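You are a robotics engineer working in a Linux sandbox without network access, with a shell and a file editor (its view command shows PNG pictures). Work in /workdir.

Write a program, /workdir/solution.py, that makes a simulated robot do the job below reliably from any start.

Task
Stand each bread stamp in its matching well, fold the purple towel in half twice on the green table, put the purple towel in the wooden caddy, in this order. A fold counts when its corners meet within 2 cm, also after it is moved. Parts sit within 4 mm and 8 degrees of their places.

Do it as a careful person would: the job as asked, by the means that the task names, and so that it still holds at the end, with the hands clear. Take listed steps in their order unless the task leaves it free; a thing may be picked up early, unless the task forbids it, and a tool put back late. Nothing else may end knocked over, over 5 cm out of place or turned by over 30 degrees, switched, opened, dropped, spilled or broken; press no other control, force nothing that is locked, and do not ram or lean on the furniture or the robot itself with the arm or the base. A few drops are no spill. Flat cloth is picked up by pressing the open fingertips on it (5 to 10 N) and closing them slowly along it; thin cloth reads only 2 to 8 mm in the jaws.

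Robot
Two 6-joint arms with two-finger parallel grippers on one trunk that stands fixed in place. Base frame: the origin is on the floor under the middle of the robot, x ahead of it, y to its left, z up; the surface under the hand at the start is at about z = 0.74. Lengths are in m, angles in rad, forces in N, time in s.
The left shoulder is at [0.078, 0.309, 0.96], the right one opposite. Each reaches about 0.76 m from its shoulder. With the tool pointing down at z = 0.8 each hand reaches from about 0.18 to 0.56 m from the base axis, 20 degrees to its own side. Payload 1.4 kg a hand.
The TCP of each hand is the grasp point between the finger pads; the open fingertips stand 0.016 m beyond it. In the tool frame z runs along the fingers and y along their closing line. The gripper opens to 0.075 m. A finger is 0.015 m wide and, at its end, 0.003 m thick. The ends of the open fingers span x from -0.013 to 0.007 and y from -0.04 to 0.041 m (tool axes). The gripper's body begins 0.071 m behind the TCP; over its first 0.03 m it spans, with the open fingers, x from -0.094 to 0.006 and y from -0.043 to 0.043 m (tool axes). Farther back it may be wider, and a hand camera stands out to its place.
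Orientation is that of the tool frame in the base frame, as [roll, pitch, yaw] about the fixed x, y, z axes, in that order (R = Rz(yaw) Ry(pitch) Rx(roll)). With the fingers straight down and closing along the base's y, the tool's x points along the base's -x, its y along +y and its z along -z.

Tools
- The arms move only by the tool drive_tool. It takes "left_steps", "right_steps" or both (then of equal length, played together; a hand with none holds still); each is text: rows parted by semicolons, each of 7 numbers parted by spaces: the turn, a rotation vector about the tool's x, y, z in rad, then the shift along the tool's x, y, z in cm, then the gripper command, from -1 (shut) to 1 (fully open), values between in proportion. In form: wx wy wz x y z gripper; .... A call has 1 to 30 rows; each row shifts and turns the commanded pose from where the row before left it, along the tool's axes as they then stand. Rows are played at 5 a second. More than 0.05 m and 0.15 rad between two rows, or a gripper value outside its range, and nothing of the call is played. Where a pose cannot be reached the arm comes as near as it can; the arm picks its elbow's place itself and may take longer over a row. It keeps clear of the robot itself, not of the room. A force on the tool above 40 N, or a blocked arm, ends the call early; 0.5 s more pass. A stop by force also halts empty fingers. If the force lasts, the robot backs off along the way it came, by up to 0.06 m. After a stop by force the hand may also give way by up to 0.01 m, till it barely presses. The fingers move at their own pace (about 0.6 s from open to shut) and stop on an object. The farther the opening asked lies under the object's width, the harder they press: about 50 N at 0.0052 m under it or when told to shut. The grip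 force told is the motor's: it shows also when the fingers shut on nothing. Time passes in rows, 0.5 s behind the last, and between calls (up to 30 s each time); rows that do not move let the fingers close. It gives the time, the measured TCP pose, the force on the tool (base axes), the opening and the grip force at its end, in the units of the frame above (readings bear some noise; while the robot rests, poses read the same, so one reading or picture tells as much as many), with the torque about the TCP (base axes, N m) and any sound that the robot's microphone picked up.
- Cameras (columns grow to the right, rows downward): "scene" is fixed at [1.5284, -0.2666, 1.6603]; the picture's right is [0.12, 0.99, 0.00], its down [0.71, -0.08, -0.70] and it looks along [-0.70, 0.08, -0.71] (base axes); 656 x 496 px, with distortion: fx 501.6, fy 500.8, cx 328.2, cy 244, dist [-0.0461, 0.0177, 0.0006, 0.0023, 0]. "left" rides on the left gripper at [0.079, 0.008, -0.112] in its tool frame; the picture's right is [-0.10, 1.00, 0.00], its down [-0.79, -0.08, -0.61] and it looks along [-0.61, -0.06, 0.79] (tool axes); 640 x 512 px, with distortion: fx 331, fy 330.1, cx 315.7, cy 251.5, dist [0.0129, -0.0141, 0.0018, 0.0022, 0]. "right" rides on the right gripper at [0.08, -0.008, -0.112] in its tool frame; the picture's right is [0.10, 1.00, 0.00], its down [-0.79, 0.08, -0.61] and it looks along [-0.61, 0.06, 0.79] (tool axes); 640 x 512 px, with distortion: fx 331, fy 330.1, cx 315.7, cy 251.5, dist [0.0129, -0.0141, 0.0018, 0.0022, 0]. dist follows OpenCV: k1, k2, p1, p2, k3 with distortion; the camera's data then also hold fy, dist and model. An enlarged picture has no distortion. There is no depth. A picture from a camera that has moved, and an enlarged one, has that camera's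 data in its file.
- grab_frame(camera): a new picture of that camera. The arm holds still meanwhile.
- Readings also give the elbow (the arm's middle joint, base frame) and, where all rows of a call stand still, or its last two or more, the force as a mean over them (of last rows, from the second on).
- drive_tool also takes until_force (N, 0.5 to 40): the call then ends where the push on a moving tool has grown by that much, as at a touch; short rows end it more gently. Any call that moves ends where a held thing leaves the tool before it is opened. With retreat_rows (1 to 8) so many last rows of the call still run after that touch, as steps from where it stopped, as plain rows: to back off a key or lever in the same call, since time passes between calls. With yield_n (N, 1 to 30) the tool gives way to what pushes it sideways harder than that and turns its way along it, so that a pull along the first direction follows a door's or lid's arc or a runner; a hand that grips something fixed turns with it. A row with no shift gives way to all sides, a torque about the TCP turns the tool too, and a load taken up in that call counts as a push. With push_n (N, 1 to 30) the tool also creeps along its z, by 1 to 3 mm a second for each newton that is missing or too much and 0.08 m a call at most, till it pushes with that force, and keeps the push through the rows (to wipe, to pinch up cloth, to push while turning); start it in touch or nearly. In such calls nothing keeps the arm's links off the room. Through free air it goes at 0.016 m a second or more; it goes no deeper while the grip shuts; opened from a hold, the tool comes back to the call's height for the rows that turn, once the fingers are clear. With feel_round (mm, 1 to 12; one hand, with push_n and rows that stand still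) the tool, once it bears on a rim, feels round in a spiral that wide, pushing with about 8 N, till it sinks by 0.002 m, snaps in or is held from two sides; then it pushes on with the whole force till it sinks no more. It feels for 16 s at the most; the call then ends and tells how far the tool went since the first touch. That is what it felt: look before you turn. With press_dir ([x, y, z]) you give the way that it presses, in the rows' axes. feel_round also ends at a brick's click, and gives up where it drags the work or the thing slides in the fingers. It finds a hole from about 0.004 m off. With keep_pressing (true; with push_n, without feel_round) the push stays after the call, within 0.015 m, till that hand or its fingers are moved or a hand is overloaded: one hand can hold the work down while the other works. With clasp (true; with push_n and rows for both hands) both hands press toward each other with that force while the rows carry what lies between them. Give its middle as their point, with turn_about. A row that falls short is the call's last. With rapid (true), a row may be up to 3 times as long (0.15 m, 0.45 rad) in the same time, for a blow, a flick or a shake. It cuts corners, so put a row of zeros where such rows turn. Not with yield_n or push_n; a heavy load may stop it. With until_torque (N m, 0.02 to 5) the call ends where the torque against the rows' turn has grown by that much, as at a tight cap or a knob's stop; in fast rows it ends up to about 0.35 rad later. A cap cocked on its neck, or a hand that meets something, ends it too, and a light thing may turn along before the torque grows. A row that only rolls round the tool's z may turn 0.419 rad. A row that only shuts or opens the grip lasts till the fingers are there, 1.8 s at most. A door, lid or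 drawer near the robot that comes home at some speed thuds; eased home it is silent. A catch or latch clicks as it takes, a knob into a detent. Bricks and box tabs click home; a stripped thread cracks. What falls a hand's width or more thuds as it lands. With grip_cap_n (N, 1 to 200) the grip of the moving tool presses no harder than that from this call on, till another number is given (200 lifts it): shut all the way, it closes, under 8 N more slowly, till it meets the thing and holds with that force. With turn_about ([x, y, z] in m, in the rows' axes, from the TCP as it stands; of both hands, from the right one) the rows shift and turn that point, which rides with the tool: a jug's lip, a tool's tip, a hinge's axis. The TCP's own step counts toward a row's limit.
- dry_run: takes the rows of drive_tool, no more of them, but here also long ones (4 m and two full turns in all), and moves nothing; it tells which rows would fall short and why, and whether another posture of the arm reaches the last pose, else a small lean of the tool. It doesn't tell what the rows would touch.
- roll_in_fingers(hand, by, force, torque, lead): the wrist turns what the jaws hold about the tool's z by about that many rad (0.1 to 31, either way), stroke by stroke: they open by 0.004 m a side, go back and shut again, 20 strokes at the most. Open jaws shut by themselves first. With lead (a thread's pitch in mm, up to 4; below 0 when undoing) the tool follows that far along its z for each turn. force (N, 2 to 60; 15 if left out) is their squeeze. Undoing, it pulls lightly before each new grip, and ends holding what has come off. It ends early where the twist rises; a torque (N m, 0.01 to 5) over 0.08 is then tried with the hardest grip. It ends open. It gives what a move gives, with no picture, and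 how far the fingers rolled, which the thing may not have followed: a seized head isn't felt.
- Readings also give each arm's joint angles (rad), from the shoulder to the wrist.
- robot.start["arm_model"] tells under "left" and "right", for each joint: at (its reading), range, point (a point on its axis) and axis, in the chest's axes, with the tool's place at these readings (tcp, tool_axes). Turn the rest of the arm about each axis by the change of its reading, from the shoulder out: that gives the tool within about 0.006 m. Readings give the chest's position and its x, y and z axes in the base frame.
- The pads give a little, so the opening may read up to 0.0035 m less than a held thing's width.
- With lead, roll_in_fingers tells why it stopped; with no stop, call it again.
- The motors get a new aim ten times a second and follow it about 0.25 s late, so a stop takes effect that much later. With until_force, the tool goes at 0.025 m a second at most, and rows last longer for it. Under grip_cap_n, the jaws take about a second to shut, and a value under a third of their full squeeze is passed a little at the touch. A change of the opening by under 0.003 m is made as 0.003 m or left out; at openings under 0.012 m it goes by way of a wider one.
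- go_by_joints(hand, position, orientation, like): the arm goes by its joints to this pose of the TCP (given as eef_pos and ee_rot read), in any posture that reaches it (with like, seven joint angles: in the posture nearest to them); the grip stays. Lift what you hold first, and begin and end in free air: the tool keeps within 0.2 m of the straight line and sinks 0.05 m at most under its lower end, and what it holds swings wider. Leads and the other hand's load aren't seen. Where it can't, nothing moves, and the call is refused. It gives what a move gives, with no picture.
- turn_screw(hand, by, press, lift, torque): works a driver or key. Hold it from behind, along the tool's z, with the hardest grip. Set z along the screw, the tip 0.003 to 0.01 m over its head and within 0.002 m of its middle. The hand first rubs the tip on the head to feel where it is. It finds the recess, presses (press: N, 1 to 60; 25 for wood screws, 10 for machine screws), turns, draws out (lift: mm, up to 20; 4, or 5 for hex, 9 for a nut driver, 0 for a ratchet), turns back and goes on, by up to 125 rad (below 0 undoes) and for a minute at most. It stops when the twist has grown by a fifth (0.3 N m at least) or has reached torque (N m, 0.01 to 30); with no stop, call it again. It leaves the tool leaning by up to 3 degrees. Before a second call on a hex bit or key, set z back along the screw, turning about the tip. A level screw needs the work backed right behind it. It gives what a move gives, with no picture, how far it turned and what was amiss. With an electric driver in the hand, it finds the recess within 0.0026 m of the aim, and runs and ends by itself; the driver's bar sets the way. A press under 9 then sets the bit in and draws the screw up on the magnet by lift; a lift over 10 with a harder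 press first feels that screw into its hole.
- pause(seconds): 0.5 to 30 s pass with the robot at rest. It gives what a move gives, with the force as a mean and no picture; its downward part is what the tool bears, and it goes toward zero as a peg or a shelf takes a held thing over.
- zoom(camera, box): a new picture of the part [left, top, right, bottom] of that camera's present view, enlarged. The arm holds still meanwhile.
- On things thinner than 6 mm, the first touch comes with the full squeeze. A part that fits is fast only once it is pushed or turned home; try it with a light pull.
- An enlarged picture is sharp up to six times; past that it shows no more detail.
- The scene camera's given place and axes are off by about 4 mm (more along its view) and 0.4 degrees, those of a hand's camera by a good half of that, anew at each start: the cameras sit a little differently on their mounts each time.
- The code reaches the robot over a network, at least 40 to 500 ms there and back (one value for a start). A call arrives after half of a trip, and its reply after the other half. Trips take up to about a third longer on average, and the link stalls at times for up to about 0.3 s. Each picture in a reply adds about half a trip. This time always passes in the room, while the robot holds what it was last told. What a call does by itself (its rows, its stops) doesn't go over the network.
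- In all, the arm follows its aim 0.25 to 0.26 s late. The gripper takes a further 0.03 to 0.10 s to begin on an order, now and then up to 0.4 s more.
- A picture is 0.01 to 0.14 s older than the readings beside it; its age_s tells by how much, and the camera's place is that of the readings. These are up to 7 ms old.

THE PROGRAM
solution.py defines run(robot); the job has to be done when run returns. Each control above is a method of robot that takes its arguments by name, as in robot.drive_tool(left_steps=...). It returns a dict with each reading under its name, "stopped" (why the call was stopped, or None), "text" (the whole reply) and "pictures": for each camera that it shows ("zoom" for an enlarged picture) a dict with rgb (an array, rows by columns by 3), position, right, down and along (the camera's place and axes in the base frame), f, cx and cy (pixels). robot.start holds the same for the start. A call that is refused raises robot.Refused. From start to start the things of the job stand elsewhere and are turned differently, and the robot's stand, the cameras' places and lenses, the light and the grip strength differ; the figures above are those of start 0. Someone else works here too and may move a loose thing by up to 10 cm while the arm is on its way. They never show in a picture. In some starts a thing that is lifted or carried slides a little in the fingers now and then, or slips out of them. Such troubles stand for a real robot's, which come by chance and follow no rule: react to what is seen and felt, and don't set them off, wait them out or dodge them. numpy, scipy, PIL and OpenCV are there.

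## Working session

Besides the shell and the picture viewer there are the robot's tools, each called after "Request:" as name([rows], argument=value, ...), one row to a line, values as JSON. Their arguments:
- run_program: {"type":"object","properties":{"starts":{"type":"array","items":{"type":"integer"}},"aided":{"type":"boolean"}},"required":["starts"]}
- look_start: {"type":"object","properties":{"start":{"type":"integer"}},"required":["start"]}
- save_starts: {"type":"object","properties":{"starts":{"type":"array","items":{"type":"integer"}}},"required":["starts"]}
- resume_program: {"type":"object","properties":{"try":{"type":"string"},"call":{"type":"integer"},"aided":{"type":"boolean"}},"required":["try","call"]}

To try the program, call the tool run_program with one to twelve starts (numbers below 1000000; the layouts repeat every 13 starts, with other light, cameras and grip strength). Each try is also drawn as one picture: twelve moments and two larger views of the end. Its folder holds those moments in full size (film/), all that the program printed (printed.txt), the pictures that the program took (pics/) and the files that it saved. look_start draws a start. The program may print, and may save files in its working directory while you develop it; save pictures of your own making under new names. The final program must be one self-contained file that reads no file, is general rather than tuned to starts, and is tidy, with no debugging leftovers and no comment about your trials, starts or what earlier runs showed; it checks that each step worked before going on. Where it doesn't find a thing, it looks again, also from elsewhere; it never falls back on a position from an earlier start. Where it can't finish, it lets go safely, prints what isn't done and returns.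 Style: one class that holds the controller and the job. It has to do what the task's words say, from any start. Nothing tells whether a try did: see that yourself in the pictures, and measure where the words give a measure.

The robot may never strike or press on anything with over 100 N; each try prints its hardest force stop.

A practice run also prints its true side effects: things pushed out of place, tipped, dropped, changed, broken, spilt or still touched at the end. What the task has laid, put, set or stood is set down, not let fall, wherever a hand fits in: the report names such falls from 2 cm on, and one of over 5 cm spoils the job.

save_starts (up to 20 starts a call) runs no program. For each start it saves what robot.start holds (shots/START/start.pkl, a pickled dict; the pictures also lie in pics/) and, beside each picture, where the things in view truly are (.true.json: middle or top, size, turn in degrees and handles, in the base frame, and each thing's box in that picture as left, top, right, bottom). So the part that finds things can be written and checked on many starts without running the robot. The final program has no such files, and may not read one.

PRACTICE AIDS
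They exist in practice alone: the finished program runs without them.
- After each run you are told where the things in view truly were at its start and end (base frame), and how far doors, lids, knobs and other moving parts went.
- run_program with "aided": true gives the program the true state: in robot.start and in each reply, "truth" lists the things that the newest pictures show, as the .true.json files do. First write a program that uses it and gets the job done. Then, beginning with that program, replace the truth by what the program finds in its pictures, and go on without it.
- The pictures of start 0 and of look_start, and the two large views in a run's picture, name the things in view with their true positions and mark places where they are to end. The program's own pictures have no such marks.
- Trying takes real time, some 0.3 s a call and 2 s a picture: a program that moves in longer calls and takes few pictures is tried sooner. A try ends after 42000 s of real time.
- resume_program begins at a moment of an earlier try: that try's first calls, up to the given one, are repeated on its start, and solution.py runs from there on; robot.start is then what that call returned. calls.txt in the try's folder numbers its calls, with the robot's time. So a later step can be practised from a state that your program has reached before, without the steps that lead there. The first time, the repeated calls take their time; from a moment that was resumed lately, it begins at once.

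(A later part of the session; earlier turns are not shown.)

View /workdir/v/a.png

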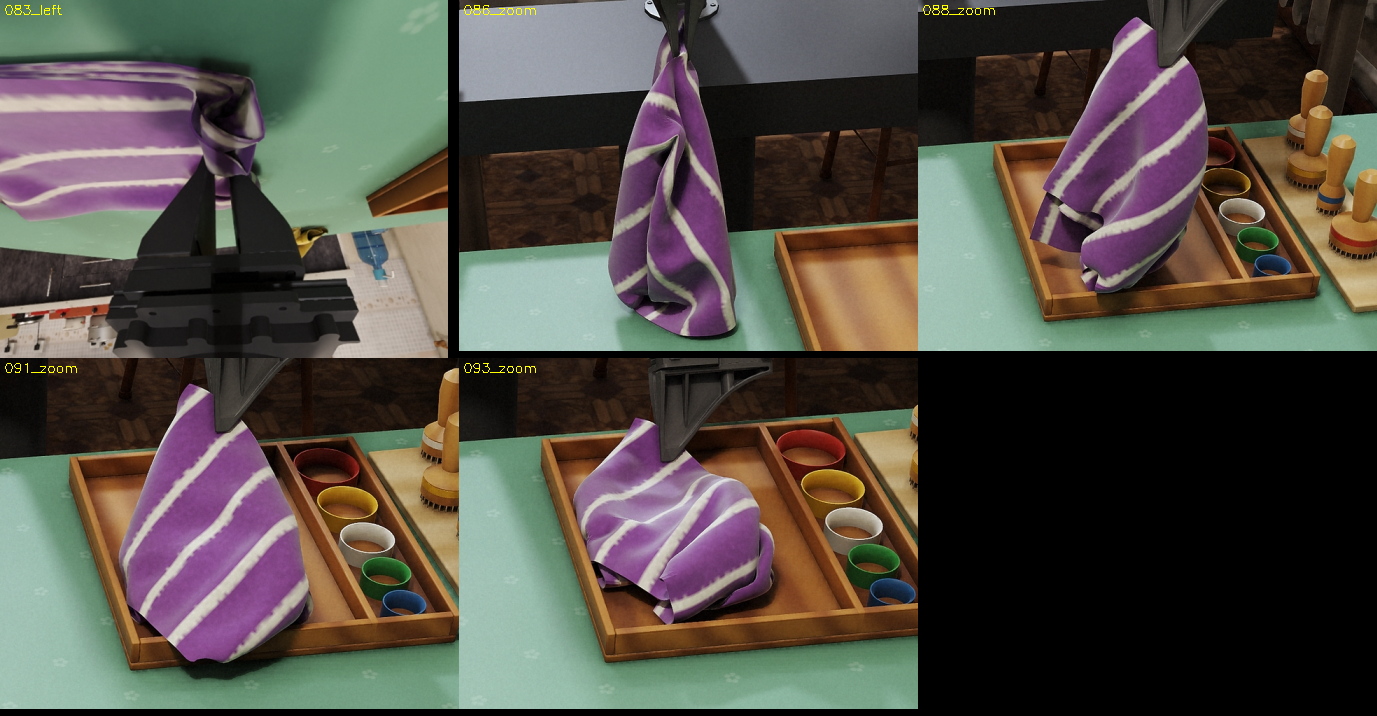

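```bash
cd /workdir; ls; ls src dev runs; cat src/a_head.py
```

```text
dev
pics
runs
shots
solution.py
src
start0
v
dev:
base.py
colours.pkl
data.py
f1.py
f2.py
f3.py
f4.py
f5.py
kin0.py
m1.py
m10.py
m11.py
m2.py
m3.py
m4.py
m5.py
m6.py
m7.py
m8.py
m9.py
mont.py
n1.py
n2.py
n3.py
poses.pkl
util.py
vis.py

runs:
002_start6
003_start0
004_start1
005_start1
005_start14
005_start27
005_start40
006_start1
006_start15
006_start9
007_start0
007_start10
007_start11
007_start12
007_start19
007_start2
007_start3
007_start4
007_start5
007_start6
007_start7
007_start8
008_start4
009_start4
010_start4
011_start4
012_start4
013_start4
014_start4
015_start4
016_start4
017_start4
018_start4
019_start4
020_start4
021_start4
022_start4
023_start4
024_start4
025_start4
026_start4
027_start4

src:
a_head.py
b_job.py
build.sh
c_towel.py
dev_tail.py
e1.py
e10.py
e11.py
e12.py
e13.py
e14.py
e15.py
e2.py
e3.py
e4.py
e5.py
e6.py
e7.py
e8.py
e9.py
last.sh
"""Stands five bread stamps in their wells, folds a towel twice and lays it in the caddy.

Things are found by fitting their known shapes to the pictures. The caddy also serves as the
target against which the scene camera and the joints of both arms are calibrated.
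Lengths are in m and angles in rad, in the base frame unless a comment says otherwise.
"""
from collections import namedtuple
from itertools import permutations, product
from types import SimpleNamespace as Record

import cv2
import numpy as np
from scipy.optimize import least_squares
from scipy.spatial.transform import Rotation

X, Y, Z = np.eye(3)
TABLE_Z = 0.74

LEFT, RIGHT = "left", "right"
SIDE = {LEFT: 1, RIGHT: -1}
JOINT_RANGE = np.array([[-2.58, 3.01], [-1.53, 2.05], [0.04, 3.05], [-1.53, 1.53], [0.04, 3.1], [-2.05, 2.05]])
JOINT_STIFFNESS = np.array([80, 80, 80, 10, 10, 10])  # N m per rad
UPPER_ARM, FOREARM = 0.264, np.array([0.245, 0, 0.06])
WRIST_TO_TCP = np.array([0.044, 0, 0.1663])
FINGERTIP = np.array([-0.003, 0, 0.016])
FULL_OPENING = 0.075

# The five stamps and their wells go by their colours, from the largest to the smallest.
RED, YELLOW, WHITE, GREEN, BLUE, WOOD, TABLE, BOARD, GREY, PURPLE = range(10)
STAMP_NAMES = ("largest", "large", "medium", "small", "smallest")
HEAD_RADIUS = np.array([0.027, 0.0235, 0.02, 0.017, 0.014])
WELLS = np.array([[x, 0.101, 0.008] for x in (-0.1034, -0.0388, 0.0188, 0.0704, 0.1165)])
TOWEL_WIDTH, TOWEL_LENGTH = 0.317, 0.46

# Each colour as a chain of regressions on g = log(green), r = log(red) - g and b = log(blue) - g:
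# mean and spread of g; mean, slope on g and spread of r; mean, slopes on g and r, spread of b.
COLOURS = np.float32([
    [3.48, 0.45, 1.30, -0.25, 0.15, -0.37, 0.08, -0.09, 0.12],
    [4.52, 0.45, 0.42, -0.28, 0.07, -1.43, -0.38, -1.64, 0.19],
    [4.89, 0.33, 0.11, -0.16, 0.05, -0.18, 0.00, -1.04, 0.05],
    [4.24, 0.45, -0.67, -0.19, 0.19, -0.85, 0.05, 0.16, 0.12],
    [3.81, 0.45, -0.37, -0.12, 0.17, 0.34, -0.07, -0.52, 0.08],
    [4.71, 0.40, 0.38, -0.33, 0.07, -0.67, -0.10, -1.12, 0.17],
    [5.05, 0.35, -0.25, 0.20, 0.08, -0.21, 0.15, 0.00, 0.07],
    [5.12, 0.22, 0.15, -0.22, 0.04, -0.37, 0.10, -1.57, 0.05],
    [3.65, 0.42, 0.06, 0.01, 0.07, -0.13, 0.05, -0.06, 0.09],
    [4.55, 0.45, 0.44, -0.35, 0.11, 0.40, -0.10, 0.59, 0.08]])


# A stage of a move: the TCP's pose, the jaws' opening, a downward push in N and the least number of
# rows to take for it. What is None stays as it was.
Step = namedtuple("Step", "position axes opening push rows", defaults=[None] * 5)


class Trouble(Exception):
    """A step did not go as planned."""


# ---------------------------------------------------------------- geometry and kinematics

def turn(vector):
    return cv2.Rodrigues(np.asarray(vector, float))[0]


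def turn_between(start, end):
    """The rotation vector, in the axes of start, that leads to end."""
    return Rotation.from_matrix(start.T @ end).as_rotvec()


def unit(vector):
    return vector / np.linalg.norm(vector, axis=-1, keepdims=True)


def heading(vector):
    return np.arctan2(vector[1], vector[0])


def level(angle):
    return np.array([np.cos(angle), np.sin(angle), 0])


def flat(point):
    return np.array([point[0], point[1], TABLE_Z])


def tool_axes(azimuth, tilt, roll=0.0):
    """Fingers down, then tilted to point toward the azimuth, then rolled about themselves."""
    return turn(azimuth * Z) @ turn(-tilt * Y) @ np.diag([-1.0, 1, -1]) @ turn(roll * Z)


def fingertips(position, axes):
    return position + axes @ FINGERTIP


def tips_at(point, axes, *rest, **named):
    """The step that brings the middle of the fingertips to a point."""
    return Step(point - axes @ FINGERTIP, axes, *rest, **named)


def between(start, end, part):
    position, opening, push = (old + part * (new - old) for old, new in
                               ((start.position, end.position), (start.opening, end.opening), (start.push, end.push)))
    return Step(position, start.axes @ turn(part * turn_between(start.axes, end.axes)), opening, push)


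def shoulder(hand):
    return np.array([0.06, 0.3 * SIDE[hand], 0.96])


def pose_of(hand, q):
    """The position and axes of the TCP at these joint angles."""
    side = SIDE[hand]
    axes = turn(-side * q[0] * Z)
    position = shoulder(hand) + axes @ (0.02 * X)
    for angle, link in ((q[1], UPPER_ARM * Z), (q[2] - np.pi / 2, FOREARM), (q[3], 0.074 * X)):
        axes = axes @ turn(angle * Y)
        position = position + axes @ link
    axes = axes @ turn(side * (q[4] - np.pi / 2) * Z) @ turn(-side * q[5] * X) @ turn(np.pi / 2 * Y)
    return position + axes @ WRIST_TO_TCP, axes


def joints_of(hand, position, axes):
    """The joint angles for a pose, and the room they leave to their limits (below 0: out of reach)."""
    wrist = position - axes @ WRIST_TO_TCP - shoulder(hand)
    azimuth = heading(wrist)
    local = turn(-azimuth * Z) @ axes
    lean = np.arcsin(np.clip(local[1, 2], -1, 1))
    pitch = (np.arctan2(-local[2, 2], local[0, 2]) + np.pi / 2) % (2 * np.pi) - np.pi / 2
    rest = (turn(pitch * Y) @ turn(lean * Z)).T @ local
    out = np.hypot(*wrist[:2]) - 0.02 - 0.074 * np.cos(pitch)
    up = wrist[2] + 0.074 * np.sin(pitch)
    span, fore = np.hypot(out, up), np.linalg.norm(FOREARM)
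    bend = np.arccos(np.clip((span ** 2 - UPPER_ARM ** 2 - fore ** 2) / (2 * UPPER_ARM * fore), -1, 1))
    lift = np.arctan2(out, up) - np.arctan2(fore * np.sin(bend), UPPER_ARM + fore * np.cos(bend))
    elbow = bend + np.arctan2(FOREARM[2], FOREARM[0])
    side = SIDE[hand]
    q = np.array([-side * azimuth, lift, elbow, pitch - lift - elbow + np.pi / 2, np.pi / 2 + side * lean,
                  -side * np.arctan2(rest[2, 1], rest[1, 1])])
    return q, min(10 * (UPPER_ARM + fore - span), *(q - JOINT_RANGE[:, 0]), *(JOINT_RANGE[:, 1] - q))


# ---------------------------------------------------------------- shapes
# A body has axes R and an origin t. It consists of cones (x, y, r0, z0, r1, z1, colour) around
# its z and of boxes (two corners, colour). Colour -1 marks a surface of no definite colour.

def lathe(x, y, profile, colours):
    return [(x, y, *profile[i], *profile[i + 1], colour) for i, colour in enumerate(colours)]


def caddy_body(axes, origin):
    cones = []
    for kind, ((x, y, floor), r) in enumerate(zip(WELLS, HEAD_RADIUS)):
        ring = [(r + 0.0043, floor), (r + 0.0043, 0.0246), (r + 0.003, 0.0247), (r + 0.0005, floor)]
        cones += lathe(x, y, ring, [kind] * 3)
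    x, y, wall, floor, top = 0.1448, 0.14, 0.0065, 0.008, 0.0288
    boxes = [(-x, -y, 0, x, y, floor, WOOD)]
    boxes += [(-x, at, floor, x, at + wall, top, WOOD) for at in (-y, 0.062, y - wall)]
    boxes += [(at, -y, floor, at + wall, y, top, WOOD) for at in (-x, x - wall)]
    return Record(R=axes, t=origin, cones=np.array(cones), boxes=np.array(boxes))


def board_body(axes, origin):
    return Record(R=axes, t=origin, cones=np.zeros((0, 7)), boxes=np.array([[-0.16, -0.04, 0, 0.16, 0.04, 0.01, BOARD]]))


def stamp_body(kind, axes, origin):
    r = HEAD_RADIUS[kind]
    profile = [(0, 0), (r - 0.002, 0.0001), (r - 0.002, 0.0099), (r, 0.01), (r, 0.0183), (r, 0.0256), (r, 0.0262),
               (0.0086, 0.036), (0.0132, 0.0697), (0.0124, 0.0864), (0.0067, 0.092), (0, 0.0921)]
    cones = lathe(0, 0, profile, [-1, -1, -1, WOOD, kind] + [WOOD] * 6)
    return Record(R=axes, t=origin, cones=np.array(cones), boxes=np.zeros((0, 7)), kind=kind)


def placed(body, points):
    return points @ body.R.T + body.t


# ---------------------------------------------------------------- pictures

def make_view(picture):
    """An undistorted picture with its camera (K, R, t) and each pixel's chance of each colour."""
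    matrix = np.array([[picture["f"], 0, picture["cx"]], [0, picture.get("fy", picture["f"]), picture["cy"]], [0, 0, 1]])
    rgb = picture["rgb"]
    if picture.get("dist") is not None:
        rgb = cv2.undistort(rgb, matrix, np.array(picture["dist"], float))
    image = cv2.GaussianBlur(rgb.astype(np.float32), (0, 0), 0.7)
    axes = Rotation.from_matrix(np.stack([picture[name] for name in ("right", "down", "along")], 1)).as_matrix()
    return Record(image=image, chance=colour_chances(image), K=matrix, R=axes, t=np.array(picture["position"], float))


def colour_chances(image):
    """How well each pixel suits each colour, from 0 to 1, after balancing the picture on the table's green."""
    red, green, blue = cv2.split(np.log(image + 6))
    tones = np.array([green, red - green, blue - green])
    table = (tones[0] > 4.3) & (tones[1] < -0.1) & (abs(tones[2] + 0.2) < 0.25)
    if table.mean() > 0.03:
        tones -= 0.7 * (np.median(tones[:, table], axis=1) - COLOURS[TABLE, [0, 2, 5]])[:, None, None]
    chance = []
    for g0, g_spread, r0, r_on_g, r_spread, b0, b_on_g, b_on_r, b_spread in COLOURS:
        g, r, b = tones[0] - g0, tones[1] - r0, tones[2] - b0
        miss = (g / g_spread) ** 2 + ((r - r_on_g * g) / r_spread) ** 2 + ((b - b_on_g * g - b_on_r * r) / b_spread) ** 2
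        chance.append((1 + miss / 8) ** -4.5 / (g_spread * r_spread * b_spread) ** 0.7)
    chance = np.array(chance) / sum(chance) * np.clip((image.max(2) - 8) / 20, 0, 1)
    chance[WOOD] += 0.3 * (chance[WHITE] + chance[BOARD] + chance[YELLOW])
    return chance


def project(view, points):
    seen = (points - view.t) @ view.R @ view.K.T
    return seen[..., :2] / np.maximum(seen[..., 2:], 1e-3)


def rays(view, pixels):
    return np.concatenate([pixels, np.ones_like(pixels[..., :1])], -1) @ np.linalg.inv(view.K).T @ view.R.T


def on_level(view, pixels, height):
    ray = rays(view, pixels)
    return view.t + ray * (height - view.t[2]) / np.minimum(ray[..., 2:], -1e-6)


def chance_at(view, colour, pixels):
    """The chance of a colour at these pixels; 0 outside the picture."""
    height, width = view.image.shape[:2]
    x, y = np.moveaxis(np.rint(pixels).astype(int), -1, 0)
    return view.chance[colour, y.clip(0, height - 1), x.clip(0, width - 1)] * ((x >= 0) & (x < width) & (y >= 0) & (y < height))


def cast(view, pixels, bodies):
    """Depth, colour and body index (-1: the table) of what these pixels should show."""
    ray = rays(view, pixels)
    depth = (TABLE_Z - view.t[2]) / np.minimum(ray[:, 2], -1e-6)
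    colour, owner = np.full(len(ray), TABLE), np.full(len(ray), -1)
    for index, body in enumerate(bodies):
        eye, way = (view.t - body.t) @ body.R, ray @ body.R + 1e-12
        wx, wy, wz = way.T[:, :, None]
        x, y, r0, z0, r1, z1, colours = body.cones.T
        slope = (r1 - r0) / (z1 - z0)
        dx, dy, radius = eye[0] - x, eye[1] - y, r0 + slope * (eye[2] - z0)
        a, b = wx ** 2 + wy ** 2 - (slope * wz) ** 2, dx * wx + dy * wy - radius * slope * wz
        root = b * b - a * (dx ** 2 + dy ** 2 - radius ** 2)
        hits = (np.array([-1, 1])[:, None, None] * np.sqrt(abs(root)) - b) / a
        part = (eye[2] + hits * wz - z0) / (z1 - z0)
        hits = np.where((root > 0) & (part >= 0) & (part <= 1) & (hits > 0), hits, np.inf).min(0)
        low, high = (body.boxes[:, :3] - eye) / way[:, None], (body.boxes[:, 3:6] - eye) / way[:, None]
        enter, leave = np.minimum(low, high).max(2), np.maximum(low, high).min(2)
        hits = np.hstack([hits, np.where((enter < leave) & (enter > 0), enter, np.inf)])
        nearer = hits.min(1) < depth
        depth[nearer], owner[nearer] = hits.min(1)[nearer], index
        colour[nearer] = np.r_[colours, body.boxes[:, 6]][hits.argmin(1)[nearer]]
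    return depth, colour, owner


def outline(view, body):
    """Points on a body's rims, level edges and silhouette, and their tangents, in its own frame."""
    eye = (view.t - body.t) @ body.R
    gap = 4 * max(np.linalg.norm(eye), 0.15) / view.K[0, 0]
    points, tangents, lines = [], [], []
    for x, y, r0, z0, r1, z1, _ in body.cones:
        middle = np.array([x, y, 0])
        for radius, z in [(r0, z0), (r1, z1)] if z1 < z0 else [(r0, z0)]:
            angles = np.linspace(0, 2 * np.pi, int(2 * np.pi * radius / gap), endpoint=False)
            around = np.c_[np.cos(angles), np.sin(angles), 0 * angles]
            points.append(middle + radius * around + z * Z)
            tangents.append(np.cross(Z, around))
        grazing = (r0 + (r1 - r0) * (eye[2] - z0) / (z1 - z0)) / np.hypot(eye[0] - x, eye[1] - y)
        if abs(grazing) < 1 and abs(z1 - z0) > 0.002:
            for angle in heading(eye - middle) + np.array([1, -1]) * np.arccos(grazing):
                lines.append((middle + r0 * level(angle) + z0 * Z, middle + r1 * level(angle) + z1 * Z))
    for x0, y0, z0, x1, y1, z1, _ in body.boxes:
        for z in (z0, z1):
            corners = np.array([[x0, y0, z], [x1, y0, z], [x1, y1, z], [x0, y1, z]])
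            lines += zip(corners, np.roll(corners, 1, 0))
    for start, end in lines:
        count = max(1, int(np.linalg.norm(end - start) / gap))
        points.append(start + (np.arange(count)[:, None] + 0.5) / count * (end - start))
        tangents.append(np.tile(unit(end - start), (count, 1)))
    return np.vstack(points), np.vstack(tangents)


def expected_edges(view, body, others):
    """The outline points that should show as a change from one colour to another."""
    points, tangents = outline(view, body)
    pixels = project(view, placed(body, points))
    normals = unit((project(view, placed(body, points + 1e-4 * tangents)) - pixels) @ [[0, 1], [-1, 0]] + 1e-12)
    distance = (placed(body, points) - view.t) @ view.R[:, 2]
    keep = (pixels > 4).all(1) & (pixels < np.array(view.image.shape[1::-1]) - 5).all(1) & (distance > 0.02)
    points, pixels, normals, distance = points[keep], pixels[keep], normals[keep], distance[keep]
    probes = np.vstack([pixels + step * normals for step in (-2, -0.15, 0.15, 2)])
    depth, colour, owner = (found.reshape(4, -1) for found in cast(view, probes, [body, *others]))
    unhidden = depth[1:3].min(0) > distance - 0.002 - 0.004 * (depth[1:3].max(0) > distance + 0.004)
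    keep = (colour[1] != colour[2]) & (colour[0] == colour[1]) & (colour[2] == colour[3]) & (colour.min(0) >= 0)
    keep &= unhidden & (owner[1:3] == 0).any(0)
    return Record(view=view, points=points[keep], pixels=pixels[keep], normals=normals[keep],
                  before=colour[1][keep], after=colour[2][keep])


def match_edges(edges, reach):
    """Where, within reach pixels along its normal, each expected edge is seen, and how surely."""
    view, steps = edges.view, np.arange(-reach - 3, reach + 3.01, 0.5)
    line = (edges.pixels[:, None] + steps[:, None] * edges.normals[:, None]).astype(np.float32)
    before, after = chance_at(view, edges.before[:, None], line), chance_at(view, edges.after[:, None], line)
    fit = np.sqrt(np.maximum(before[:, :-12], before[:, 2:-10]) * np.maximum(after[:, 12:], after[:, 10:-2]))
    shade = np.sqrt(cv2.remap(view.image, line, None, cv2.INTER_LINEAR, borderMode=cv2.BORDER_REPLICATE) + 4)
    change = shade[:, 7:-5] - shade[:, 5:-7]
    change = np.linalg.norm(change - 0.6 * change.mean(2, keepdims=True), axis=2)
    steps, rows, around = steps[6:-6], np.arange(len(line)), np.array([[-1], [0], [1]])
    best = (fit * np.sqrt(change) * (1 - 0.3 * (steps / reach) ** 2)).argmax(1).clip(1, len(steps) - 2)
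    for _ in range(2):
        best = (best + change[rows, best + around].argmax(0) - 1).clip(1, len(steps) - 2)
    low, peak, high = change[rows, best + around]
    offset = steps[best] + 0.5 * np.clip(0.5 * (low - high) / np.minimum(low - 2 * peak + high, -1e-6), -0.5, 0.5)
    edges.found = edges.pixels + offset[:, None] * edges.normals
    edges.weight = np.clip((fit[rows, best] - 0.15) / 0.4, 0, 1)
    return edges


def best_shift(view, body, reach, others=()):
    """The shift of the whole outline that suits the colours best, and its score from 0 to 1."""
    edges = expected_edges(view, body, others)
    if not len(edges.points):
        return np.zeros(2), 0.0
    some = slice(None, None, len(edges.points) // 200 + 1)
    steps = np.arange(-reach, reach + 1, 2)
    shifts = np.array(list(product(steps, steps)))[:, None]
    pixels, across = edges.pixels[some] + shifts, 3 * edges.normals[some]
    score = np.sqrt(chance_at(view, edges.before[some], pixels - across) * chance_at(view, edges.after[some], pixels + across)).mean(1)
    return shifts[score.argmax(), 0], score.max()


def align(views, body, put, start, spread, reaches, others=()):
    """Fits the values with which put() places a body or a camera so that the body's edges lie as seen."""
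    values = start = np.array(start, float)
    for reach in reaches:
        put(values)
        edges = [expected_edges(view, body, others) for view in views]
        edges = [match_edges(one, reach) for one in edges if len(one.points) > 3]
        if not edges:
            return Record(values=values, count=0, share=0.0, certainty=np.zeros((len(start), len(start))))
        weight, scale = np.concatenate([one.weight for one in edges]), max(0.5, reach / 4)

        def misses(trial):
            put(trial)
            return np.concatenate([((project(e.view, placed(body, e.points)) - e.found) * e.normals).sum(1) for e in edges])

        def residuals(trial):
            miss = misses(trial)
            return np.r_[weight * np.sign(miss) * scale * np.sqrt(np.log1p((miss / scale) ** 2)), (trial - start) / spread]

        solution = least_squares(residuals, values, x_scale=0.01, max_nfev=15)
        values = solution.x
    good = (weight > 0.5) & (abs(misses(values)) < 1.2)
    return Record(values=values, count=good.sum(), share=good.mean(), certainty=solution.jac.T @ solution.jac)


def align_camera(view, body, reach, spread=(0.1, 0.02), others=()):
    """Moves a view's camera to where it sees the body as the picture does."""
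    axes, origin = view.R, view.t

    def put(values):
        view.R, view.t = axes @ turn(values[:3]), origin + values[3:]

    shift = best_shift(view, body, reach, others)[0] / view.K[0, 0]
    return align([view], body, put, [shift[1], -shift[0], 0, 0, 0, 0], np.repeat(spread, 3), (14, 8, 4, 2), others)


def align_flat(views, body, reaches=(14, 8, 4, 2), others=()):
    """Slides and turns a body on the table to where the views show it."""
    axes, origin = body.R, body.t

    def put(values):
        body.R, body.t = turn(values[2] * Z) @ axes, origin + [values[0], values[1], 0]

    return align(views, body, put, np.zeros(3), np.array([0.05, 0.05, 0.3]), reaches, others)


def find_rectangle(view, colours, half, height):
    """Turn and place of the rectangle of these colours and half size that is best ringed by the table."""
    grid = np.stack(np.meshgrid(np.arange(0.1, 1.1, 0.01), np.arange(-0.8, 0.9, 0.01), [height], indexing="ij"), -1)[:, :, 0]
    pixels = project(view, grid)
    inside, outside = sum(chance_at(view, one, pixels) for one in colours).clip(0, 1), chance_at(view, TABLE, pixels)
    cells = np.stack(np.meshgrid(*[np.arange(-26, 27) * 0.01] * 2, indexing="ij"), -1)
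    best = []
    for angle in np.radians(np.arange(-90, 90, 4)):
        beyond = (abs(cells @ turn(angle * Z)[:2, :2]) - half).max(-1)
        masks = np.float32([beyond < 0, (beyond > 0.01) & (beyond < 0.03)])
        score = sum(cv2.filter2D(seen, -1, mask / mask.sum(), borderType=cv2.BORDER_CONSTANT) for seen, mask in zip((inside, outside), masks))
        best.append((score.max(), angle, score.argmax()))
    _, angle, index = max(best)
    return turn(angle * Z), np.append(grid.reshape(-1, 3)[index, :2], TABLE_Z)



def mount_error(views):
    """How far a hand's camera sits beside its told place, going by the open fingertips in its pictures."""
    finger = np.min([view.chance[GREY] + 1 - np.clip((view.image.max(2) - 8) / 20, 0, 1) for view in views], 0) > 0.5
    camera = Record(K=views[0].K, R=views[0].mount[0], t=views[0].mount[1])
    expected, seen = project(camera, np.array([[0.004, side * 0.04, 0.016] for side in (1, -1)])), []
    for column, row in expected.astype(int) - 20:
        rows, columns = np.nonzero(largest_patch(finger[row:row + 40, column:column + 40]))
        if len(rows) < 30 or rows.min() == 0:
            return np.zeros(3)
        seen.append([column + columns[rows < rows.min() + 3].mean(), row + rows.min() - 0.5])
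    return camera.R[:, :2] @ (expected - seen).mean(0) * np.linalg.norm(camera.t - FINGERTIP) / camera.K[0, 0]


def largest_patch(mask):
    count, labels, stats, _ = cv2.connectedComponentsWithStats(mask.astype(np.uint8))
    return labels == 1 + stats[1:, cv2.CC_STAT_AREA].argmax() if count > 1 else mask


def table_grid(middle, half, cell, height=0.002):
    """Points in rows along y and columns along x around a point of the table."""
    xs, ys = (at + cell * np.arange(-round(reach / cell), round(reach / cell) + 1) for at, reach in zip(middle, half))
    return np.stack(np.meshgrid(xs, ys, [TABLE_Z + height], indexing="ij"), -1)[:, :, 0]


def from_above(view, grid):
    """The chances of the towel's ground, of its stripes and of the table at the points of a grid."""
    pixels = project(view, grid).astype(np.float32)
    layers = view.chance[PURPLE], view.chance[WHITE] + view.chance[BOARD], view.chance[TABLE]
    return np.stack([cv2.remap(layer.astype(np.float32), pixels, None, cv2.INTER_LINEAR) for layer in layers], -1)


def near_right_corner(view, point):
    """The corner of the table that is nearest to the robot and on its right."""
    grid = table_grid(point, (0.4, 0.9), 0.002, 0)
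    seen = from_above(view, grid)
    top = largest_patch(cv2.morphologyEx(np.uint8(seen[..., 0] + seen[..., 2] > 0.5), cv2.MORPH_CLOSE, np.ones((9, 1))))
    near, right = grid[top.argmax(0)[top.any(0)], 0, 0], grid[0, top.argmax(1)[top.any(1)], 1]
    return flat([np.percentile(near, 30), np.median(right)])


def towel_points(view, middle, height=0.002):
    """The points of a 1 mm grid around a place at which the view shows the towel."""
    grid = table_grid(middle, (0.35, 0.4), 0.001, height)
    seen = from_above(view, grid)
    purple = cv2.morphologyEx(np.uint8(seen[..., 0] > 0.5), cv2.MORPH_OPEN, np.ones((3, 3))) * (grid[..., 0] > 0.2)
    near = cv2.dilate(purple, cv2.getStructuringElement(cv2.MORPH_ELLIPSE, (29, 29)))
    cloth = near * (seen[..., 0] + seen[..., 1] > 0.5)
    return grid[largest_patch(cv2.morphologyEx(cv2.morphologyEx(cloth, cv2.MORPH_CLOSE, np.ones((5, 5))), cv2.MORPH_OPEN, np.ones((3, 3))))]


def corner_of(points, way):
    """The corner of a patch of points that lies farthest along a diagonal way."""
    reach = points @ unit(way)
    return flat(points[reach > reach.max() - 0.003].mean(0) + 0.003 * unit(way))


def cloth_shift(close_view, view, point):
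    """How far the cloth around a point lies, in a close view, from where another view has it."""
    close, wide = from_above(close_view, table_grid(point, (0.08, 0.08), 0.001)), from_above(view, table_grid(point, (0.1, 0.1), 0.001))
    close, wide = (cv2.GaussianBlur(seen, (0, 0), 1.5) for seen in (close, wide))
    both = cv2.matchTemplate(wide.sum(2), close.sum(2), cv2.TM_CCORR)
    score = cv2.matchTemplate(wide, close, cv2.TM_CCORR) / np.maximum(both, 500)
    shifts = table_grid(np.zeros(2), (0.02, 0.02), 0.001)[..., :2]
    best = np.unravel_index((score - 15 * (shifts ** 2).sum(2)).argmax(), score.shape)
    return np.append(-shifts[best], 0), score[best]
```

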